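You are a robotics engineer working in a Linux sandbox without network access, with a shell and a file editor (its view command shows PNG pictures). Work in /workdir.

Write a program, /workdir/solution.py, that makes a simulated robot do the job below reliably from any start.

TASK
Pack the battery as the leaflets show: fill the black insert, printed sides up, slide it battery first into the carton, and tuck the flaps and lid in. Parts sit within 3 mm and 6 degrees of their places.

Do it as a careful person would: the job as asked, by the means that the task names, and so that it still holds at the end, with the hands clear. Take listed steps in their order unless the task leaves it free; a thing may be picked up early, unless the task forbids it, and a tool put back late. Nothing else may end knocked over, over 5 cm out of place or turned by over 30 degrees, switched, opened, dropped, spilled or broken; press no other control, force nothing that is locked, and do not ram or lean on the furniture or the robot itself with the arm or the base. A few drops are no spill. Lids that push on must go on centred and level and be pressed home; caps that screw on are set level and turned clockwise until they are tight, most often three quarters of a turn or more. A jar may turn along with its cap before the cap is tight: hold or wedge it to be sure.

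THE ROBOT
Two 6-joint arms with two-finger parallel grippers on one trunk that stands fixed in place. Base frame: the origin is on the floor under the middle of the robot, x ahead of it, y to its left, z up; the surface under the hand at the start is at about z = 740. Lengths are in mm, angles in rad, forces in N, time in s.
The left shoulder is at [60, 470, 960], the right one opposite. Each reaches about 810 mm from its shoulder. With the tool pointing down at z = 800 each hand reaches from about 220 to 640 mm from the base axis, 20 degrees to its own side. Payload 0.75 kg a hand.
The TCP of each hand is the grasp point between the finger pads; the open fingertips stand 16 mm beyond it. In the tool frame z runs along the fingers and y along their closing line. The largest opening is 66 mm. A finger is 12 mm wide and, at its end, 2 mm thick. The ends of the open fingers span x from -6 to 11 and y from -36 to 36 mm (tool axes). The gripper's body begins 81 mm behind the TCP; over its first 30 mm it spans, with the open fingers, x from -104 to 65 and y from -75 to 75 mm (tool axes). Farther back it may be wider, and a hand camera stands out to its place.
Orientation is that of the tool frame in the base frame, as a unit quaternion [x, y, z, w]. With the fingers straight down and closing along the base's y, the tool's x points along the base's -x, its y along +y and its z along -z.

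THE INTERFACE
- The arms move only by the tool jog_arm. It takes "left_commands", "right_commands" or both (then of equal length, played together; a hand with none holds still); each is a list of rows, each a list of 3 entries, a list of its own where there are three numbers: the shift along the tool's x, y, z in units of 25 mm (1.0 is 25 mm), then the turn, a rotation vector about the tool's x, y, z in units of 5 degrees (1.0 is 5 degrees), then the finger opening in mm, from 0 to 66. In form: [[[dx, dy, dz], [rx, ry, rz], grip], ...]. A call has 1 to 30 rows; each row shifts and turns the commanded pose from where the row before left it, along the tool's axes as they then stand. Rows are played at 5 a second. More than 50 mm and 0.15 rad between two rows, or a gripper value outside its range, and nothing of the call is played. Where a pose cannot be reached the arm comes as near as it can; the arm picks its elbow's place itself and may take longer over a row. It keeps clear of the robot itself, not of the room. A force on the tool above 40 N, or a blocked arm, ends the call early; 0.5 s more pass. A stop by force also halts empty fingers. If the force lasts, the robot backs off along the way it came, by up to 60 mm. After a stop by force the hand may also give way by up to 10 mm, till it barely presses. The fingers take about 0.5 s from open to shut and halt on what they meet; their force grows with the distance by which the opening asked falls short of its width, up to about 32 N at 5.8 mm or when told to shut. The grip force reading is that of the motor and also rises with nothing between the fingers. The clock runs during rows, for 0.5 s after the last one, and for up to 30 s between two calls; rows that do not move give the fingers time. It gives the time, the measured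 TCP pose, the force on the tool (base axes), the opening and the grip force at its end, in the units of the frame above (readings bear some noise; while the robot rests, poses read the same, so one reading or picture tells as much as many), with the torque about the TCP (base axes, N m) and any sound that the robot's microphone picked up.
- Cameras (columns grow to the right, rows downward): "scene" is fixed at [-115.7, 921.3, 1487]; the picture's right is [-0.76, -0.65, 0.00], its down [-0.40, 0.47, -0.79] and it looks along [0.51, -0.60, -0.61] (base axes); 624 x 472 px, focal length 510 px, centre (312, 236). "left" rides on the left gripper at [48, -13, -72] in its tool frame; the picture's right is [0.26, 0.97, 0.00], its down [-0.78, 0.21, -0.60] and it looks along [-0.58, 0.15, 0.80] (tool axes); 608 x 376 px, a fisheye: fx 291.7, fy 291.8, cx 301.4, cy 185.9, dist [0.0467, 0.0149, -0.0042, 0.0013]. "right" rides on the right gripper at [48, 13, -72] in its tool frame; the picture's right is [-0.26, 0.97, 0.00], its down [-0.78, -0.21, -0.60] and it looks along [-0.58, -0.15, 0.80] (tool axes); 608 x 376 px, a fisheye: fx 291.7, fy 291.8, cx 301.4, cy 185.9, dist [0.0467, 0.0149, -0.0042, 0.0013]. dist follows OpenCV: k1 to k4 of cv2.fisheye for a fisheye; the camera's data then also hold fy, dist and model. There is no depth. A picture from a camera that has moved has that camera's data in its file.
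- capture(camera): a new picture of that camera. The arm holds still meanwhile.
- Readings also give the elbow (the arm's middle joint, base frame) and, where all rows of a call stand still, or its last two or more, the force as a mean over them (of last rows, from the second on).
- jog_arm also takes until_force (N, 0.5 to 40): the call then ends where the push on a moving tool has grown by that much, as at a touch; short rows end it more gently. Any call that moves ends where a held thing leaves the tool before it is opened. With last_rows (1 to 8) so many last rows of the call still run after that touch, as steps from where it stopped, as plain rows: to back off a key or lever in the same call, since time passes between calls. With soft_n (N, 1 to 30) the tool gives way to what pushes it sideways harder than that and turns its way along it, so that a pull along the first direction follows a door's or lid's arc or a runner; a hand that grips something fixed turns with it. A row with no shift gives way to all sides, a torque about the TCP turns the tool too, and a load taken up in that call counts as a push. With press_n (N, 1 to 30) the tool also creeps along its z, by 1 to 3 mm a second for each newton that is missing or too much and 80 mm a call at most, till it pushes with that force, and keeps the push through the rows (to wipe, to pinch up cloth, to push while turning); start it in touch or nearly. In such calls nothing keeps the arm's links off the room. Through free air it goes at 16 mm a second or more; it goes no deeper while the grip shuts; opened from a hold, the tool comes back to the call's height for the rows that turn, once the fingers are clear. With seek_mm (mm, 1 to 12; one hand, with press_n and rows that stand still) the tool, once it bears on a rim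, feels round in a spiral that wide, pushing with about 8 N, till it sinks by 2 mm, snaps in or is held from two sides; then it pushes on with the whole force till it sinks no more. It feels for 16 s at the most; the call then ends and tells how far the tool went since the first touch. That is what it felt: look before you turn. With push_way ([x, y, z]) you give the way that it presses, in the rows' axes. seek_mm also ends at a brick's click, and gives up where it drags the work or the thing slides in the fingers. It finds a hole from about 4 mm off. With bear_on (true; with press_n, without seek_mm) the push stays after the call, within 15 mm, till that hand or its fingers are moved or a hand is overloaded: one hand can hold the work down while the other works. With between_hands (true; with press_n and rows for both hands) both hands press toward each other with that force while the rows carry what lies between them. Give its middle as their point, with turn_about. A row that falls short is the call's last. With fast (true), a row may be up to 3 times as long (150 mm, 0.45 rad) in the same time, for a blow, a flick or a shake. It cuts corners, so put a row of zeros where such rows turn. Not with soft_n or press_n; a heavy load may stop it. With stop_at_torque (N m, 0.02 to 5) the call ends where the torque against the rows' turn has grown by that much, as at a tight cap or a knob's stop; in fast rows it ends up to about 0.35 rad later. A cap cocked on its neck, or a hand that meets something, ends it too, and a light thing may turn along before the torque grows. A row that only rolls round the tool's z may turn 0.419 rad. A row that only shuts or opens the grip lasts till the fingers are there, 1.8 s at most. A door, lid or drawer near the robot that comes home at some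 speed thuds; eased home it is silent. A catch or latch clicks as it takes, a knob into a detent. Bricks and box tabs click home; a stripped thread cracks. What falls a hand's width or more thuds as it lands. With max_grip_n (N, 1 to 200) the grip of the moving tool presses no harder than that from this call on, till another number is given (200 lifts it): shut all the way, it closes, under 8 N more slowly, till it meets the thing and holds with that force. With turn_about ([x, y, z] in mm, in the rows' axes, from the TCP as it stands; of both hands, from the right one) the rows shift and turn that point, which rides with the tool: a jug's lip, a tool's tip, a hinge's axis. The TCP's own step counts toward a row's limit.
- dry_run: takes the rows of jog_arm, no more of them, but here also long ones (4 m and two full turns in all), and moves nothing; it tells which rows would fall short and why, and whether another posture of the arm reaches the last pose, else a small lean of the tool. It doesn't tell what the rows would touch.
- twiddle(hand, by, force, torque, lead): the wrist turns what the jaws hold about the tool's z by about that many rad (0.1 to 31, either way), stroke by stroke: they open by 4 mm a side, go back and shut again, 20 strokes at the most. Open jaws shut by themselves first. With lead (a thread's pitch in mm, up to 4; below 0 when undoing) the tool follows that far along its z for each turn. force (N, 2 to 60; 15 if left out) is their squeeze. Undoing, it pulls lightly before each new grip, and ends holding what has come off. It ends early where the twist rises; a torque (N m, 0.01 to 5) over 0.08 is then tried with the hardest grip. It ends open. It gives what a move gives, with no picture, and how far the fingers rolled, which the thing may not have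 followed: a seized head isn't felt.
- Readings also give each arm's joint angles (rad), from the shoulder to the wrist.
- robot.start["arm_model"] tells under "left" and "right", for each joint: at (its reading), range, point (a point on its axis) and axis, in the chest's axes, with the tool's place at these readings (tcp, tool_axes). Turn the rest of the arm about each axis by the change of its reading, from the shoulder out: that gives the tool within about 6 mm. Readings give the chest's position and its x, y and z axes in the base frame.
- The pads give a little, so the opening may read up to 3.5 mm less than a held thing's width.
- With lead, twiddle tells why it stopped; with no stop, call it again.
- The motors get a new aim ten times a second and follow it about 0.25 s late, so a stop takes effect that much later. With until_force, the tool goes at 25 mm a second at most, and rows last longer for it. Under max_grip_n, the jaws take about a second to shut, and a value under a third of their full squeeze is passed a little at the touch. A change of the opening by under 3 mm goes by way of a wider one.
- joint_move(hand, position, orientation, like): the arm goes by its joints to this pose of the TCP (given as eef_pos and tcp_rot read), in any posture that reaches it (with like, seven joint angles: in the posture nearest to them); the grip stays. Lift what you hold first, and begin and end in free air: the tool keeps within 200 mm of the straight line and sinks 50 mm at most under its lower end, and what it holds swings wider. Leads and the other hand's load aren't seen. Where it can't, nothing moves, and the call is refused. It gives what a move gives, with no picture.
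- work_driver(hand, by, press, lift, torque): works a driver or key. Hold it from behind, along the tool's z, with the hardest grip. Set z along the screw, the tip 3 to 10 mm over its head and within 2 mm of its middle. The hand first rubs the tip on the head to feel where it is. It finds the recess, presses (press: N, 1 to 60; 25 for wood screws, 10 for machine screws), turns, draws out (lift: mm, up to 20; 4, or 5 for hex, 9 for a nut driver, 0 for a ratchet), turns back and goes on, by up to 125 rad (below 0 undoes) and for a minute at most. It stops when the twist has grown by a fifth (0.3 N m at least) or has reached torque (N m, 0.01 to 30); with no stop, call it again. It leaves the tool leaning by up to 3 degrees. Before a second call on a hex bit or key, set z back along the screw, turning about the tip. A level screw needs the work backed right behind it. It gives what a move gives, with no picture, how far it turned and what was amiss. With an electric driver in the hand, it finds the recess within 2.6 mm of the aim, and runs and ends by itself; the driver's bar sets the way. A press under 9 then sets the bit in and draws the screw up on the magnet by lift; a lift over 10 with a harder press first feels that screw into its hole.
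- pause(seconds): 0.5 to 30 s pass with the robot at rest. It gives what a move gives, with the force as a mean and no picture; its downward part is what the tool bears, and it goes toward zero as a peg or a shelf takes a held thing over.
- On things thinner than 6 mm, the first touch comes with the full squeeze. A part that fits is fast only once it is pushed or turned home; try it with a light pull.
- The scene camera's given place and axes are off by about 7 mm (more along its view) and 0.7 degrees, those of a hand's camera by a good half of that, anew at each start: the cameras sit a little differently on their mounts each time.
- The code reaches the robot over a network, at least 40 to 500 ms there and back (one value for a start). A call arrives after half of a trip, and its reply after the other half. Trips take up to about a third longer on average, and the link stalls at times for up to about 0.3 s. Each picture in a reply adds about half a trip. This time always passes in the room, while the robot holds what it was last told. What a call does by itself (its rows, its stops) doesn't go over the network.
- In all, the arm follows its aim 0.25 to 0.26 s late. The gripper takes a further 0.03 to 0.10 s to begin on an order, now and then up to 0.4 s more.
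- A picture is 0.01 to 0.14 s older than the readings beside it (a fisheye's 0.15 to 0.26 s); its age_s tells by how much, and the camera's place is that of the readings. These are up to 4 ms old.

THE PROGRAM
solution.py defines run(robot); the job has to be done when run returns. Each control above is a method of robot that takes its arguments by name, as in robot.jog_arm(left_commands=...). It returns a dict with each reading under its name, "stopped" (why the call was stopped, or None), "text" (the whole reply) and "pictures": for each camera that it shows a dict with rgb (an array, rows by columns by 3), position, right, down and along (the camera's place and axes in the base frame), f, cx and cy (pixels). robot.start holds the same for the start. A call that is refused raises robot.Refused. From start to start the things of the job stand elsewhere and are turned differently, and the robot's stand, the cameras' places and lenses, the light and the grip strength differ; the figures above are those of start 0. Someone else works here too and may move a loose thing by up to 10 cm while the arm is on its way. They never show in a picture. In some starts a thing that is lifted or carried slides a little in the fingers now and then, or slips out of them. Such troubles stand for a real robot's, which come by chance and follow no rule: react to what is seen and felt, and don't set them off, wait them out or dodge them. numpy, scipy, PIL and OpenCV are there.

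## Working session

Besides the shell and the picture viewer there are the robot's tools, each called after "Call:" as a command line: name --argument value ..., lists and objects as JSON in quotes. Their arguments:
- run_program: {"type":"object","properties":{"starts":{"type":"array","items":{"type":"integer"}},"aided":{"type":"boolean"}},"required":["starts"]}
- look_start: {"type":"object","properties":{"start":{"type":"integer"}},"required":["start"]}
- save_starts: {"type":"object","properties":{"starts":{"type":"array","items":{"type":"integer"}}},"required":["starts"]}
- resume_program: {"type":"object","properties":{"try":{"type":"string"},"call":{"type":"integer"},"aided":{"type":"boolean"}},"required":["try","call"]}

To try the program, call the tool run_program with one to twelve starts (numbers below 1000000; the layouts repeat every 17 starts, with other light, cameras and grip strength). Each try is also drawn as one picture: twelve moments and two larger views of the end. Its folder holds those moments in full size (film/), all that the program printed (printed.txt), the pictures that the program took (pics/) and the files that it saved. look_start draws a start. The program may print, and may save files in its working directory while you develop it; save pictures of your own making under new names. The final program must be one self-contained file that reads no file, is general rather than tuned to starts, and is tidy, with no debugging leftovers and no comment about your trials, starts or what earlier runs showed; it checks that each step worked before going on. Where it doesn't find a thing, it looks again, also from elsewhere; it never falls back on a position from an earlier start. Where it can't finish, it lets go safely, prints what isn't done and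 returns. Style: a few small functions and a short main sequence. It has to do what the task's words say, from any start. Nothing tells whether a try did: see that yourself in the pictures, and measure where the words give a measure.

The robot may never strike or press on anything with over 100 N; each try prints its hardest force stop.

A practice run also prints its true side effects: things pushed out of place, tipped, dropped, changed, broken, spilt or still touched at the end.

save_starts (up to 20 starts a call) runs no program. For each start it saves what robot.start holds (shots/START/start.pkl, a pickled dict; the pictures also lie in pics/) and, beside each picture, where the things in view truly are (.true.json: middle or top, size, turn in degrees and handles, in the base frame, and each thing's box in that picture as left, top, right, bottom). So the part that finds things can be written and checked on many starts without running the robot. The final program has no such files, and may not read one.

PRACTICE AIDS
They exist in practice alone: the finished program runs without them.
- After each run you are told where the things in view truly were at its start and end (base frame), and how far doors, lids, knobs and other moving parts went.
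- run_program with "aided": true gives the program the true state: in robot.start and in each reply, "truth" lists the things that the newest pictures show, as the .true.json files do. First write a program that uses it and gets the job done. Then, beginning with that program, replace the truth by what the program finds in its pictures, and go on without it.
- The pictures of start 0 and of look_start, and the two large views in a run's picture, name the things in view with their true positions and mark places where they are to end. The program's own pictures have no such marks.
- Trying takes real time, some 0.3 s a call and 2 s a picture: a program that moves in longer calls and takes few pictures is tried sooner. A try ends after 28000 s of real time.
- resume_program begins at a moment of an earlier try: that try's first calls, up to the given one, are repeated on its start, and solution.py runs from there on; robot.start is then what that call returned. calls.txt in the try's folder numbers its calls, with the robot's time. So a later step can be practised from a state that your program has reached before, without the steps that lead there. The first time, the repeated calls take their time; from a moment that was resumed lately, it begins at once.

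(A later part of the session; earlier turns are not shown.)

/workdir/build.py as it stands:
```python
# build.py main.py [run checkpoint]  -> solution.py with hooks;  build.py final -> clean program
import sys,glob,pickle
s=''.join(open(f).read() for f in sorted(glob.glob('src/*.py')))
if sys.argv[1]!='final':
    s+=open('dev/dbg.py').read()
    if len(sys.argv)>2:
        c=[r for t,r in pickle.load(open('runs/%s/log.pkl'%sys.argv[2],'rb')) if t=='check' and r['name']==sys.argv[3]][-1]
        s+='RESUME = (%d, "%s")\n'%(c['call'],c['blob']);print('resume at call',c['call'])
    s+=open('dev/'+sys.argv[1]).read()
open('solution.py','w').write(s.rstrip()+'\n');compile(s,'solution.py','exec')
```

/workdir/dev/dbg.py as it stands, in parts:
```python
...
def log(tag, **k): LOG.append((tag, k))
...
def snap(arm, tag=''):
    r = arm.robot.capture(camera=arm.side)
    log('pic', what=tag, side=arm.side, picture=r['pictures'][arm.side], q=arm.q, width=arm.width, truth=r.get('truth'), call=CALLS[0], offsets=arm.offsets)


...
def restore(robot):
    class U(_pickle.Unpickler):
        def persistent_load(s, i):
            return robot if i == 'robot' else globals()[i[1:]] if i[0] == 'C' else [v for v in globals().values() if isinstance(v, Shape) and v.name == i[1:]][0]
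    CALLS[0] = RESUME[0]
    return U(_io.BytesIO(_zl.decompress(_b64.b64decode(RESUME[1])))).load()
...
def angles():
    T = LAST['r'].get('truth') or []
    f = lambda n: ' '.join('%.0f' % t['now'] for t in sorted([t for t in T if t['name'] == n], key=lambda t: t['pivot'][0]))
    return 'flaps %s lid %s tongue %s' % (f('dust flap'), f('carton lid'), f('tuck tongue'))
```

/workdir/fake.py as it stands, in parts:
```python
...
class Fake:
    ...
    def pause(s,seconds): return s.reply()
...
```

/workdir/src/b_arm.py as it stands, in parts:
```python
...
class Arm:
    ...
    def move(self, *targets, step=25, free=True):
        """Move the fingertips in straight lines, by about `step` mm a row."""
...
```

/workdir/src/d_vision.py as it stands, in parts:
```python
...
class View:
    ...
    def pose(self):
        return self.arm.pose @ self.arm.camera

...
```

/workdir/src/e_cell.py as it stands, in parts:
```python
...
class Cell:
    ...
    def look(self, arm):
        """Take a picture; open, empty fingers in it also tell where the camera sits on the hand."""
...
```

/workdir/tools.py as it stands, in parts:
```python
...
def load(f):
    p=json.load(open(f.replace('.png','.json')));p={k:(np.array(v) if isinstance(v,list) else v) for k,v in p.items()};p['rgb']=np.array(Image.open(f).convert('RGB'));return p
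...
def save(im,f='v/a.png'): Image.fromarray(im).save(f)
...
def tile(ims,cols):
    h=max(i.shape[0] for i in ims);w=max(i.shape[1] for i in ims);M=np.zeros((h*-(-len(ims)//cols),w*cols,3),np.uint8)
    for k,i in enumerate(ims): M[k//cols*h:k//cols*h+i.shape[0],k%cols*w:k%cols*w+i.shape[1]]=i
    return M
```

Call:
run_program --starts '[5]' --aided true

```text
start 5: the program ran to its end; ended at 126 s after 59 calls; force stops 0; side effects: none; picture: runs/010_start5/film.png
truly, at the start (base frame, mm): pocket insert middle [331.0, 127.0, 747.0], turned -102.0 degrees; replacement battery middle [490.0, 247.0, 762.0], turned -91.0 degrees; warranty booklet middle [486.0, 57.0, 761.0], turned -91.0 degrees; adhesive strip pack middle [458.0, 148.0, 761.0], turned -91.0 degrees; adhesive strip pack middle [518.0, 146.0, 761.0], turned -91.0 degrees; open battery carton middle [420.0, 440.0, 780.0], turned 180.0 degrees; dust flap middle [364.0, 332.0, 781.0], turned to 105.0 degrees (shut 0.0, open 150.0); dust flap middle [476.0, 332.0, 781.0], turned to 105.0 degrees (shut 0.0, open 150.0); carton lid middle [420.0, 331.0, 769.0], turned to 100.0 degrees (shut 0.0, open 175.0); tuck tongue middle [420.0, 316.0, 768.0], turned to 80.0 degrees (shut -20.0, open 90.0); parts rest middle [488.0, 157.0, 750.0], turned -91.0 degrees; leaflet middle [728.0, 488.0, 873.0], turned -88.0 degrees
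truly, at the end (base frame, mm): pocket insert middle [331.0, 127.0, 747.0], turned -102.0 degrees; replacement battery middle [490.0, 247.0, 762.0], turned -91.0 degrees; warranty booklet middle [486.0, 57.0, 761.0], turned -91.0 degrees; adhesive strip pack middle [458.0, 148.0, 761.0], turned -91.0 degrees; adhesive strip pack middle [518.0, 146.0, 761.0], turned -91.0 degrees; open battery carton middle [420.0, 440.0, 780.0], turned 180.0 degrees; tuck tongue middle [420.0, 328.0, 780.0], turned to -25.0 degrees (shut -20.0, open 90.0); carton lid middle [420.0, 331.0, 772.0], turned to 80.6 degrees (shut 0.0, open 175.0); dust flap middle [466.0, 336.0, 781.0], turned to 34.4 degrees (shut 0.0, open 150.0); dust flap middle [374.0, 336.0, 781.0], turned to 34.4 degrees (shut 0.0, open 150.0); parts rest middle [488.0, 157.0, 750.0], turned -91.0 degrees; leaflet middle [728.0, 488.0, 873.0], turned -88.0 degrees; blue cell nest middle [575.0, -423.0, 746.0], turned -90.0 degrees; yellow cell nest middle [575.0, -508.0, 746.0], turned -90.0 degrees; white cell nest middle [575.0, -338.0, 746.0], turned -90.0 degrees; leaflet middle [740.0, 30.0, 873.0], turned -88.0 degrees
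truly, parts that move: dust flap turns from 0 (shut) to 150 (open) degrees: 105 at the start, -0 to 105 on the way, 34.4 at the end; dust flap turns from 0 (shut) to 150 (open) degrees: 105 at the start, -0 to 105 on the way, 34.4 at the end; carton lid turns from 0 (shut) to 175 (open) degrees: 100 at the start, 62.8 to 100.2 on the way, 80.6 at the end; tuck tongue turns from -20 (shut) to 90 (open) degrees: 80 at the start, -25 to 80 on the way, -25 at the end; dust flap turns from 0 (shut) to 150 (open) degrees: 56.3 at the start, 11.5 to 56.3 on the way, 11.5 at the end; dust flap turns from 0 (shut) to 150 (open) degrees: 105 at the start, 105 to 105 on the way, 105 at the end; dust flap turns from 0 (shut) to 150 (open) degrees: 47.9 at the start, 18.7 to 47.9 on the way, 37.9 at the end; dust flap turns from 0 (shut) to 150 (open) degrees: 42.3 at the start, 42.3 to 42.3 on the way, 42.3 at the end
True True True True [-0.02 -0.33  0.76 -4.1  -1.75  0.53] [420.8  429.73 770.68]
checkpoint carton 14
True
flap [68.71 -9.2   8.17] flaps 105 105 lid 100 tongue 80 [1.8, -2.1, 2.1]
flap [58.62 -8.96  9.2 ] flaps 105 92 lid 100 tongue 80 [11.1, -5.8, -4.9]
flap [51.08 -7.26  9.  ] flaps 105 56 lid 100 tongue 80 [10.7, -5.5, -4.4]
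flap [44.3  -4.44  7.97] flaps 105 12 lid 100 tongue 80 [10.5, -5.5, -3.7]
  #22 jog_arm None ['heard: thud']
flap [42.98 -1.16  8.63] flaps 105 -0 lid 100 tongue 80 [9.5, -7.7, -5.4]
flap [41.63 -0.97  6.56] flaps 105 -0 lid 100 tongue 80 [2.9, -3.6, -2.3]
held [41.63 -0.97  6.56] flaps 105 -0 lid 100 tongue 80 None
off [ 37.41 -19.62   9.29] flaps 105 41 lid 100 tongue 80 [-8.0, 6.4, 2.4]
off [ 10.13 -18.8   43.99] flaps 105 41 lid 100 tongue 80 None
later [ 10.13 -18.8   43.99] flaps 105 41 lid 100 tongue 80 [5.8, -2.7, -3.4]
True
flap [-68.52  -9.4    8.71] flaps 105 41 lid 100 tongue 80 [1.4, -1.4, 4.2]
flap [-57.69  -9.16   8.34] flaps 88 42 lid 100 tongue 80 [-6.9, 3.9, 2.7]
flap [-49.79  -7.44   7.77] flaps 48 42 lid 100 tongue 80 [-6.4, 4.3, 3.0]
flap [-44.19  -5.72   8.53] flaps 19 42 lid 100 tongue 80 [-7.9, 4.6, 2.8]
  #35 jog_arm None ['heard: thud']
flap [-43.58  -1.97   8.4 ] flaps -0 42 lid 100 tongue 80 [7.1, -6.7, -4.4]
flap [-43.02  -1.47   9.  ] flaps -0 42 lid 100 tongue 80 [6.4, -7.9, -4.3]
held [-43.02  -1.47   9.  ] flaps -0 42 lid 100 tongue 80 None
off [-37.55 -18.58   9.35] flaps 37 43 lid 100 tongue 80 [-6.0, 5.6, 2.9]
off [-10.49 -19.66  45.72] flaps 37 43 lid 100 tongue 80 None
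later [-10.49 -19.66  45.72] flaps 37 43 lid 100 tongue 80 [0.9, -1.3, -3.9]
True
checkpoint flaps 45
lid [  1.21 -43.46  -7.19] flaps 37 43 lid 100 tongue 80 [-1.8, 2.4, 3.4]
lid [ -0.13 -26.94  -7.76] flaps 37 43 lid 100 tongue 80 [8.7, -7.8, -5.7]
lid [  0.51 -26.46  -0.55] flaps 38 43 lid 90 tongue 73 [7.0, -6.7, -6.0]
lid [ -0.72 -23.38   6.77] flaps 38 43 lid 73 tongue 73 [7.9, -8.1, -5.8]
lid [ -0.68 -19.11  12.13] flaps 38 43 lid 63 tongue 61 [8.7, -7.3, -6.2]
lid [ -1.54 -13.96  16.97] flaps 38 42 lid 63 tongue 17 [8.2, -8.5, -5.9]
lid [-0.95 -8.89 16.83] flaps 36 36 lid 64 tongue -9 [8.1, -7.1, -4.9]
  #55 jog_arm None ['heard: thud']
lid [-0.68 -4.87 16.19] flaps 19 19 lid 64 tongue -25 [6.9, -6.8, -5.7]
off [ -0.42 -29.19  14.86] flaps 34 34 lid 81 tongue -25 [-7.0, 6.8, 2.3]
later [ -0.42 -29.19  14.86] flaps 34 34 lid 81 tongue -25 [-3.6, 3.3, 2.3]
```

```bash
cd /workdir; cat > show.py <<'E'
# show.py run idx,idx,... cols scale [x0 y0 x1 y1]
from tools import *
import sys
P=[r for t,r in pickle.load(open('runs/%s/log.pkl'%sys.argv[1],'rb')) if t=='pic']
a=sys.argv[2];I=[i for i,r in enumerate(P) if r['what']==a] if not a[-1].isdigit() else [int(i) for i in a.split(',')]
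box=[int(v) for v in sys.argv[5:9]] or [0,0,608,376];ims=[]
for i in I:
    x0,y0,x1,y1=box;im=cv2.resize((255*(P[i]['picture']['rgb'][y0:y1,x0:x1]/255.)**.8).astype(np.uint8),None,fx=float(sys.argv[4]),fy=float(sys.argv[4]),interpolation=cv2.INTER_CUBIC)
    cv2.putText(im,'%d #%d %s'%(i%len(P),P[i]['call'],P[i]['what']),(3,14),0,.5,(255,255,0));ims.append(im)
save(tile(ims,int(sys.argv[3])));print(len(P),'pictures')
E
python3 show.py 010_start5 -9,-6,-4,-3,-2,-1 2 1.05; ls runs/010_start5/film
```

```text
17 pictures
00_0s.png
01_9s.png
02_24s.png
03_30s.png
04_42s.png
05_54s.png
06_66s.png
07_75s.png
08_96s.png
09_103s.png
10_126s.png
11_126s.png
```

View /workdir/v/a.png

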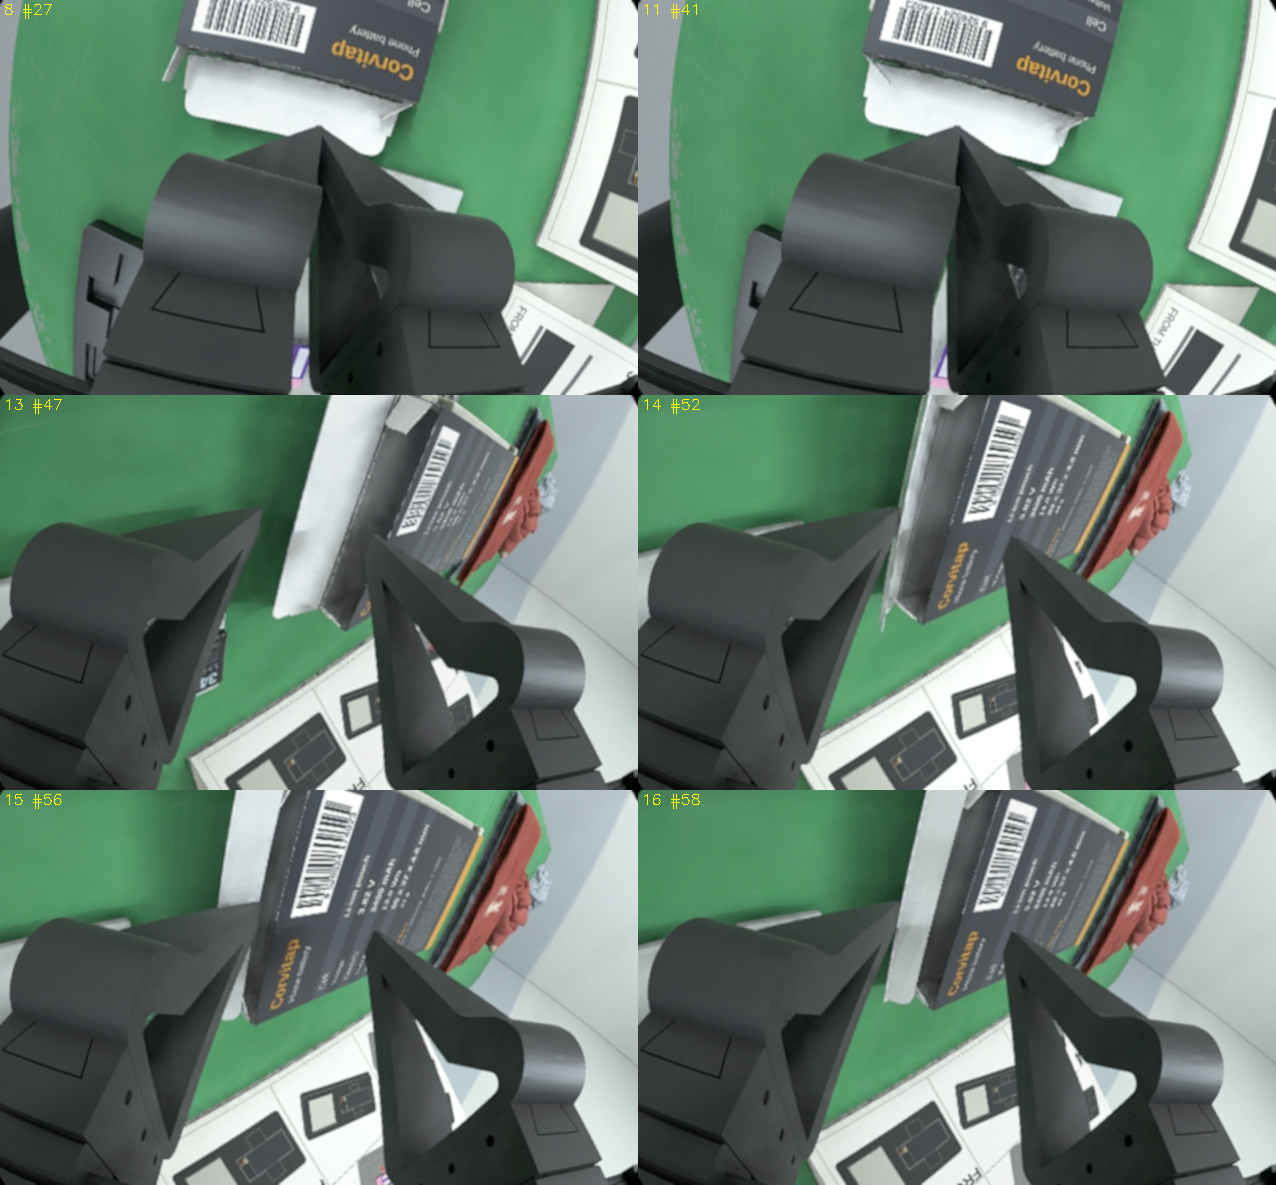

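```bash
cd /workdir; cat > dev/x3.py <<'E'
@guarded
def run(robot):
    c, carton = restore(robot)
    L = c.left; M = carton.pose @ pose(0, 99, 0, yaw=180)
    def say(t, T=np.eye(4)): print(t, (inv(M) @ L.pose @ inv(T))[:3, 3], angles(), LAST['r'].get('left_wrist_force'))
    H = pose(roll=45) @ pose(0, 20, 0); c.look(L)
    for y, z in ((-42, -8), (-26, -7), (-25, 0), (-23, 7), (-19, 13), (-14, 17), (-25, 19), (-14, 17), (-11, 17), (-25, 19), (-11, 17), (-9, 17), (-25, 19), (-9, 17), (-7, 16), (-25, 19), (-7, 16), (-4, 16), (-25, 16),
                 (-26, 0), (-18, 3), (-13, 7), (-9, 10), (-6, 11), (-4, 12), (-2, 12), (0, 12), (2, 12), (-20, 14)):
        L.move(M @ pose(0, y, z) @ H, step=4, free=y < -40); say('lid', H)
    c.look(L); robot.pause(seconds=10); say('later', H)
    L.move(M @ pose(0, -15, 45, pitch=25, yaw=-90)); c.look(L)
E
python3 build.py x3.py 010_start5 flaps
```

```text
resume at call 45
```

Call:
resume_program --try "runs/010_start5" --call 45 --aided true

```text
start 5: the program ran to its end; ended at 165 s after 34 calls; force stops 0; side effects: none; picture: runs/011_start5/film.png
truly, at the start (base frame, mm): pocket insert middle [331.0, 127.0, 747.0], turned -102.0 degrees; replacement battery middle [490.0, 247.0, 762.0], turned -91.0 degrees; warranty booklet middle [486.0, 57.0, 761.0], turned -91.0 degrees; adhesive strip pack middle [458.0, 148.0, 761.0], turned -91.0 degrees; adhesive strip pack middle [518.0, 146.0, 761.0], turned -91.0 degrees; open battery carton middle [420.0, 440.0, 780.0], turned 180.0 degrees; dust flap middle [364.0, 332.0, 781.0], turned to 105.0 degrees (shut 0.0, open 150.0); dust flap middle [476.0, 332.0, 781.0], turned to 105.0 degrees (shut 0.0, open 150.0); carton lid middle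 [420.0, 331.0, 769.0], turned to 100.0 degrees (shut 0.0, open 175.0); tuck tongue middle [420.0, 316.0, 768.0], turned to 80.0 degrees (shut -20.0, open 90.0); parts rest middle [488.0, 157.0, 750.0], turned -91.0 degrees; leaflet middle [728.0, 488.0, 873.0], turned -88.0 degrees
truly, at the end (base frame, mm): pocket insert middle [331.0, 127.0, 747.0], turned -102.0 degrees; replacement battery middle [490.0, 247.0, 762.0], turned -91.0 degrees; warranty booklet middle [486.0, 57.0, 761.0], turned -91.0 degrees; adhesive strip pack middle [458.0, 148.0, 761.0], turned -91.0 degrees; adhesive strip pack middle [518.0, 146.0, 761.0], turned -91.0 degrees; open battery carton middle [420.0, 440.0, 780.0], turned 180.0 degrees; tuck tongue middle [420.0, 331.0, 784.0], turned to -19.1 degrees (shut -20.0, open 90.0); carton lid middle [420.0, 332.0, 775.0], turned to 61.9 degrees (shut 0.0, open 175.0); dust flap middle [466.0, 337.0, 781.0], turned to 24.7 degrees (shut 0.0, open 150.0); dust flap middle [375.0, 337.0, 781.0], turned to 24.7 degrees (shut 0.0, open 150.0); parts rest middle [488.0, 157.0, 750.0], turned -91.0 degrees; leaflet middle [728.0, 488.0, 873.0], turned -88.0 degrees; blue cell nest middle [575.0, -423.0, 746.0], turned -90.0 degrees; yellow cell nest middle [575.0, -508.0, 746.0], turned -90.0 degrees; white cell nest middle [575.0, -338.0, 746.0], turned -90.0 degrees; leaflet middle [740.0, 30.0, 873.0], turned -88.0 degrees
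truly, parts that move: dust flap turns from 0 (shut) to 150 (open) degrees: 105 at the start, -0 to 105 on the way, 24.7 at the end; dust flap turns from 0 (shut) to 150 (open) degrees: 105 at the start, -0 to 105 on the way, 24.7 at the end; carton lid turns from 0 (shut) to 175 (open) degrees: 100 at the start, 28.4 to 100.3 on the way, 61.9 at the end; tuck tongue turns from -20 (shut) to 90 (open) degrees: 80 at the start, -25 to 80 on the way, -19.1 at the end; dust flap turns from 0 (shut) to 150 (open) degrees: 56.3 at the start, 11.5 to 56.3 on the way, 11.5 at the end; dust flap turns from 0 (shut) to 150 (open) degrees: 105 at the start, 105 to 105 on the way, 105 at the end; dust flap turns from 0 (shut) to 150 (open) degrees: 47.9 at the start, -0 to 47.9 on the way, -0 at the end; dust flap turns from 0 (shut) to 150 (open) degrees: 42.3 at the start, 42.3 to 42.3 on the way, 42.3 at the end
lid [  0.63 -42.93  -7.75] flaps 37 43 lid 100 tongue 80 [-2.2, 3.3, 3.7]
lid [ -0.8  -25.97  -8.53] flaps 38 43 lid 100 tongue 80 [7.6, -8.9, -5.5]
lid [  0.29 -25.78  -0.59] flaps 38 43 lid 89 tongue 73 [6.5, -7.2, -5.5]
lid [ -0.63 -23.86   6.73] flaps 38 43 lid 74 tongue 73 [7.4, -7.3, -6.8]
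lid [ -0.97 -19.81  12.7 ] flaps 38 43 lid 63 tongue 61 [8.3, -7.7, -6.1]
lid [ -0.96 -15.37  16.23] flaps 38 42 lid 63 tongue 21 [8.1, -7.9, -6.5]
lid [ -1.49 -23.79  18.7 ] flaps 38 42 lid 80 tongue 20 [-7.8, 7.2, 2.7]
lid [ -0.68 -13.95  17.18] flaps 38 42 lid 80 tongue 20 [8.3, -7.2, -5.2]
lid [ -1.02 -11.49  16.92] flaps 38 42 lid 80 tongue 20 [8.8, -7.8, -4.4]
lid [ -0.22 -24.24  18.27] flaps 38 42 lid 80 tongue 20 [-8.0, 7.5, 2.5]
lid [ -0.15 -11.01  16.1 ] flaps 38 42 lid 80 tongue -5 [9.0, -8.6, -5.2]
lid [ 0.39 -9.7  15.89] flaps 38 42 lid 80 tongue -5 [7.8, -7.0, -4.7]
lid [ -0.82 -25.66  18.01] flaps 38 42 lid 81 tongue -5 [-7.6, 8.5, 2.5]
lid [ 0.01 -9.83 17.33] flaps 38 41 lid 80 tongue -14 [7.5, -6.6, -5.7]
lid [ 0.36 -7.3  15.95] flaps 38 41 lid 80 tongue -14 [7.7, -7.2, -4.5]
lid [  0.52 -24.9   18.7 ] flaps 38 41 lid 80 tongue -14 [-8.1, 7.2, 2.9]
lid [ 0.68 -6.96 15.71] flaps 38 41 lid 80 tongue -14 [8.1, -7.5, -5.1]
lid [ 0.4  -4.85 16.24] flaps 38 41 lid 80 tongue -14 [8.1, -7.6, -4.3]
lid [ -0.2  -24.02  15.21] flaps 38 42 lid 83 tongue -14 [-7.0, 7.6, 2.9]
lid [  0.14 -24.55   0.22] flaps 38 42 lid 83 tongue -14 [-7.3, 6.5, 3.8]
lid [ -0.55 -17.94   2.31] flaps 38 42 lid 83 tongue -14 [8.9, -8.1, -5.1]
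  #68 jog_arm None ['heard: thud']
lid [ -0.97 -15.72   6.26] flaps 29 29 lid 75 tongue -25 [7.4, -8.6, -5.7]
lid [ -1.18 -13.27  10.38] flaps 15 15 lid 58 tongue -25 [7.9, -9.2, -4.3]
lid [ -0.8  -12.29  11.9 ] flaps 12 12 lid 52 tongue -25 [7.2, -8.6, -4.0]
lid [-1.31 -8.96 13.3 ] flaps 3 3 lid 40 tongue -25 [6.6, -9.5, -3.1]
  #72 jog_arm None ['heard: thud, thud']
lid [ 0.38 -7.61 14.39] flaps -0 -0 lid 35 tongue -24 [5.8, -8.9, -2.1]
lid [ 0.13 -6.99 14.63] flaps -0 -0 lid 32 tongue -23 [6.8, -9.3, 3.5]
lid [ 0.14 -6.54 15.58] flaps -0 -0 lid 28 tongue -22 [-2.7, -3.0, 6.6]
  #75 jog_arm None ['heard: thud']
lid [ -0.27 -19.9   14.05] flaps 25 25 lid 62 tongue -19 [-8.3, 6.7, 1.9]
later [ -0.27 -19.9   14.05] flaps 25 25 lid 62 tongue -19 [-5.0, 4.3, 2.2]
```

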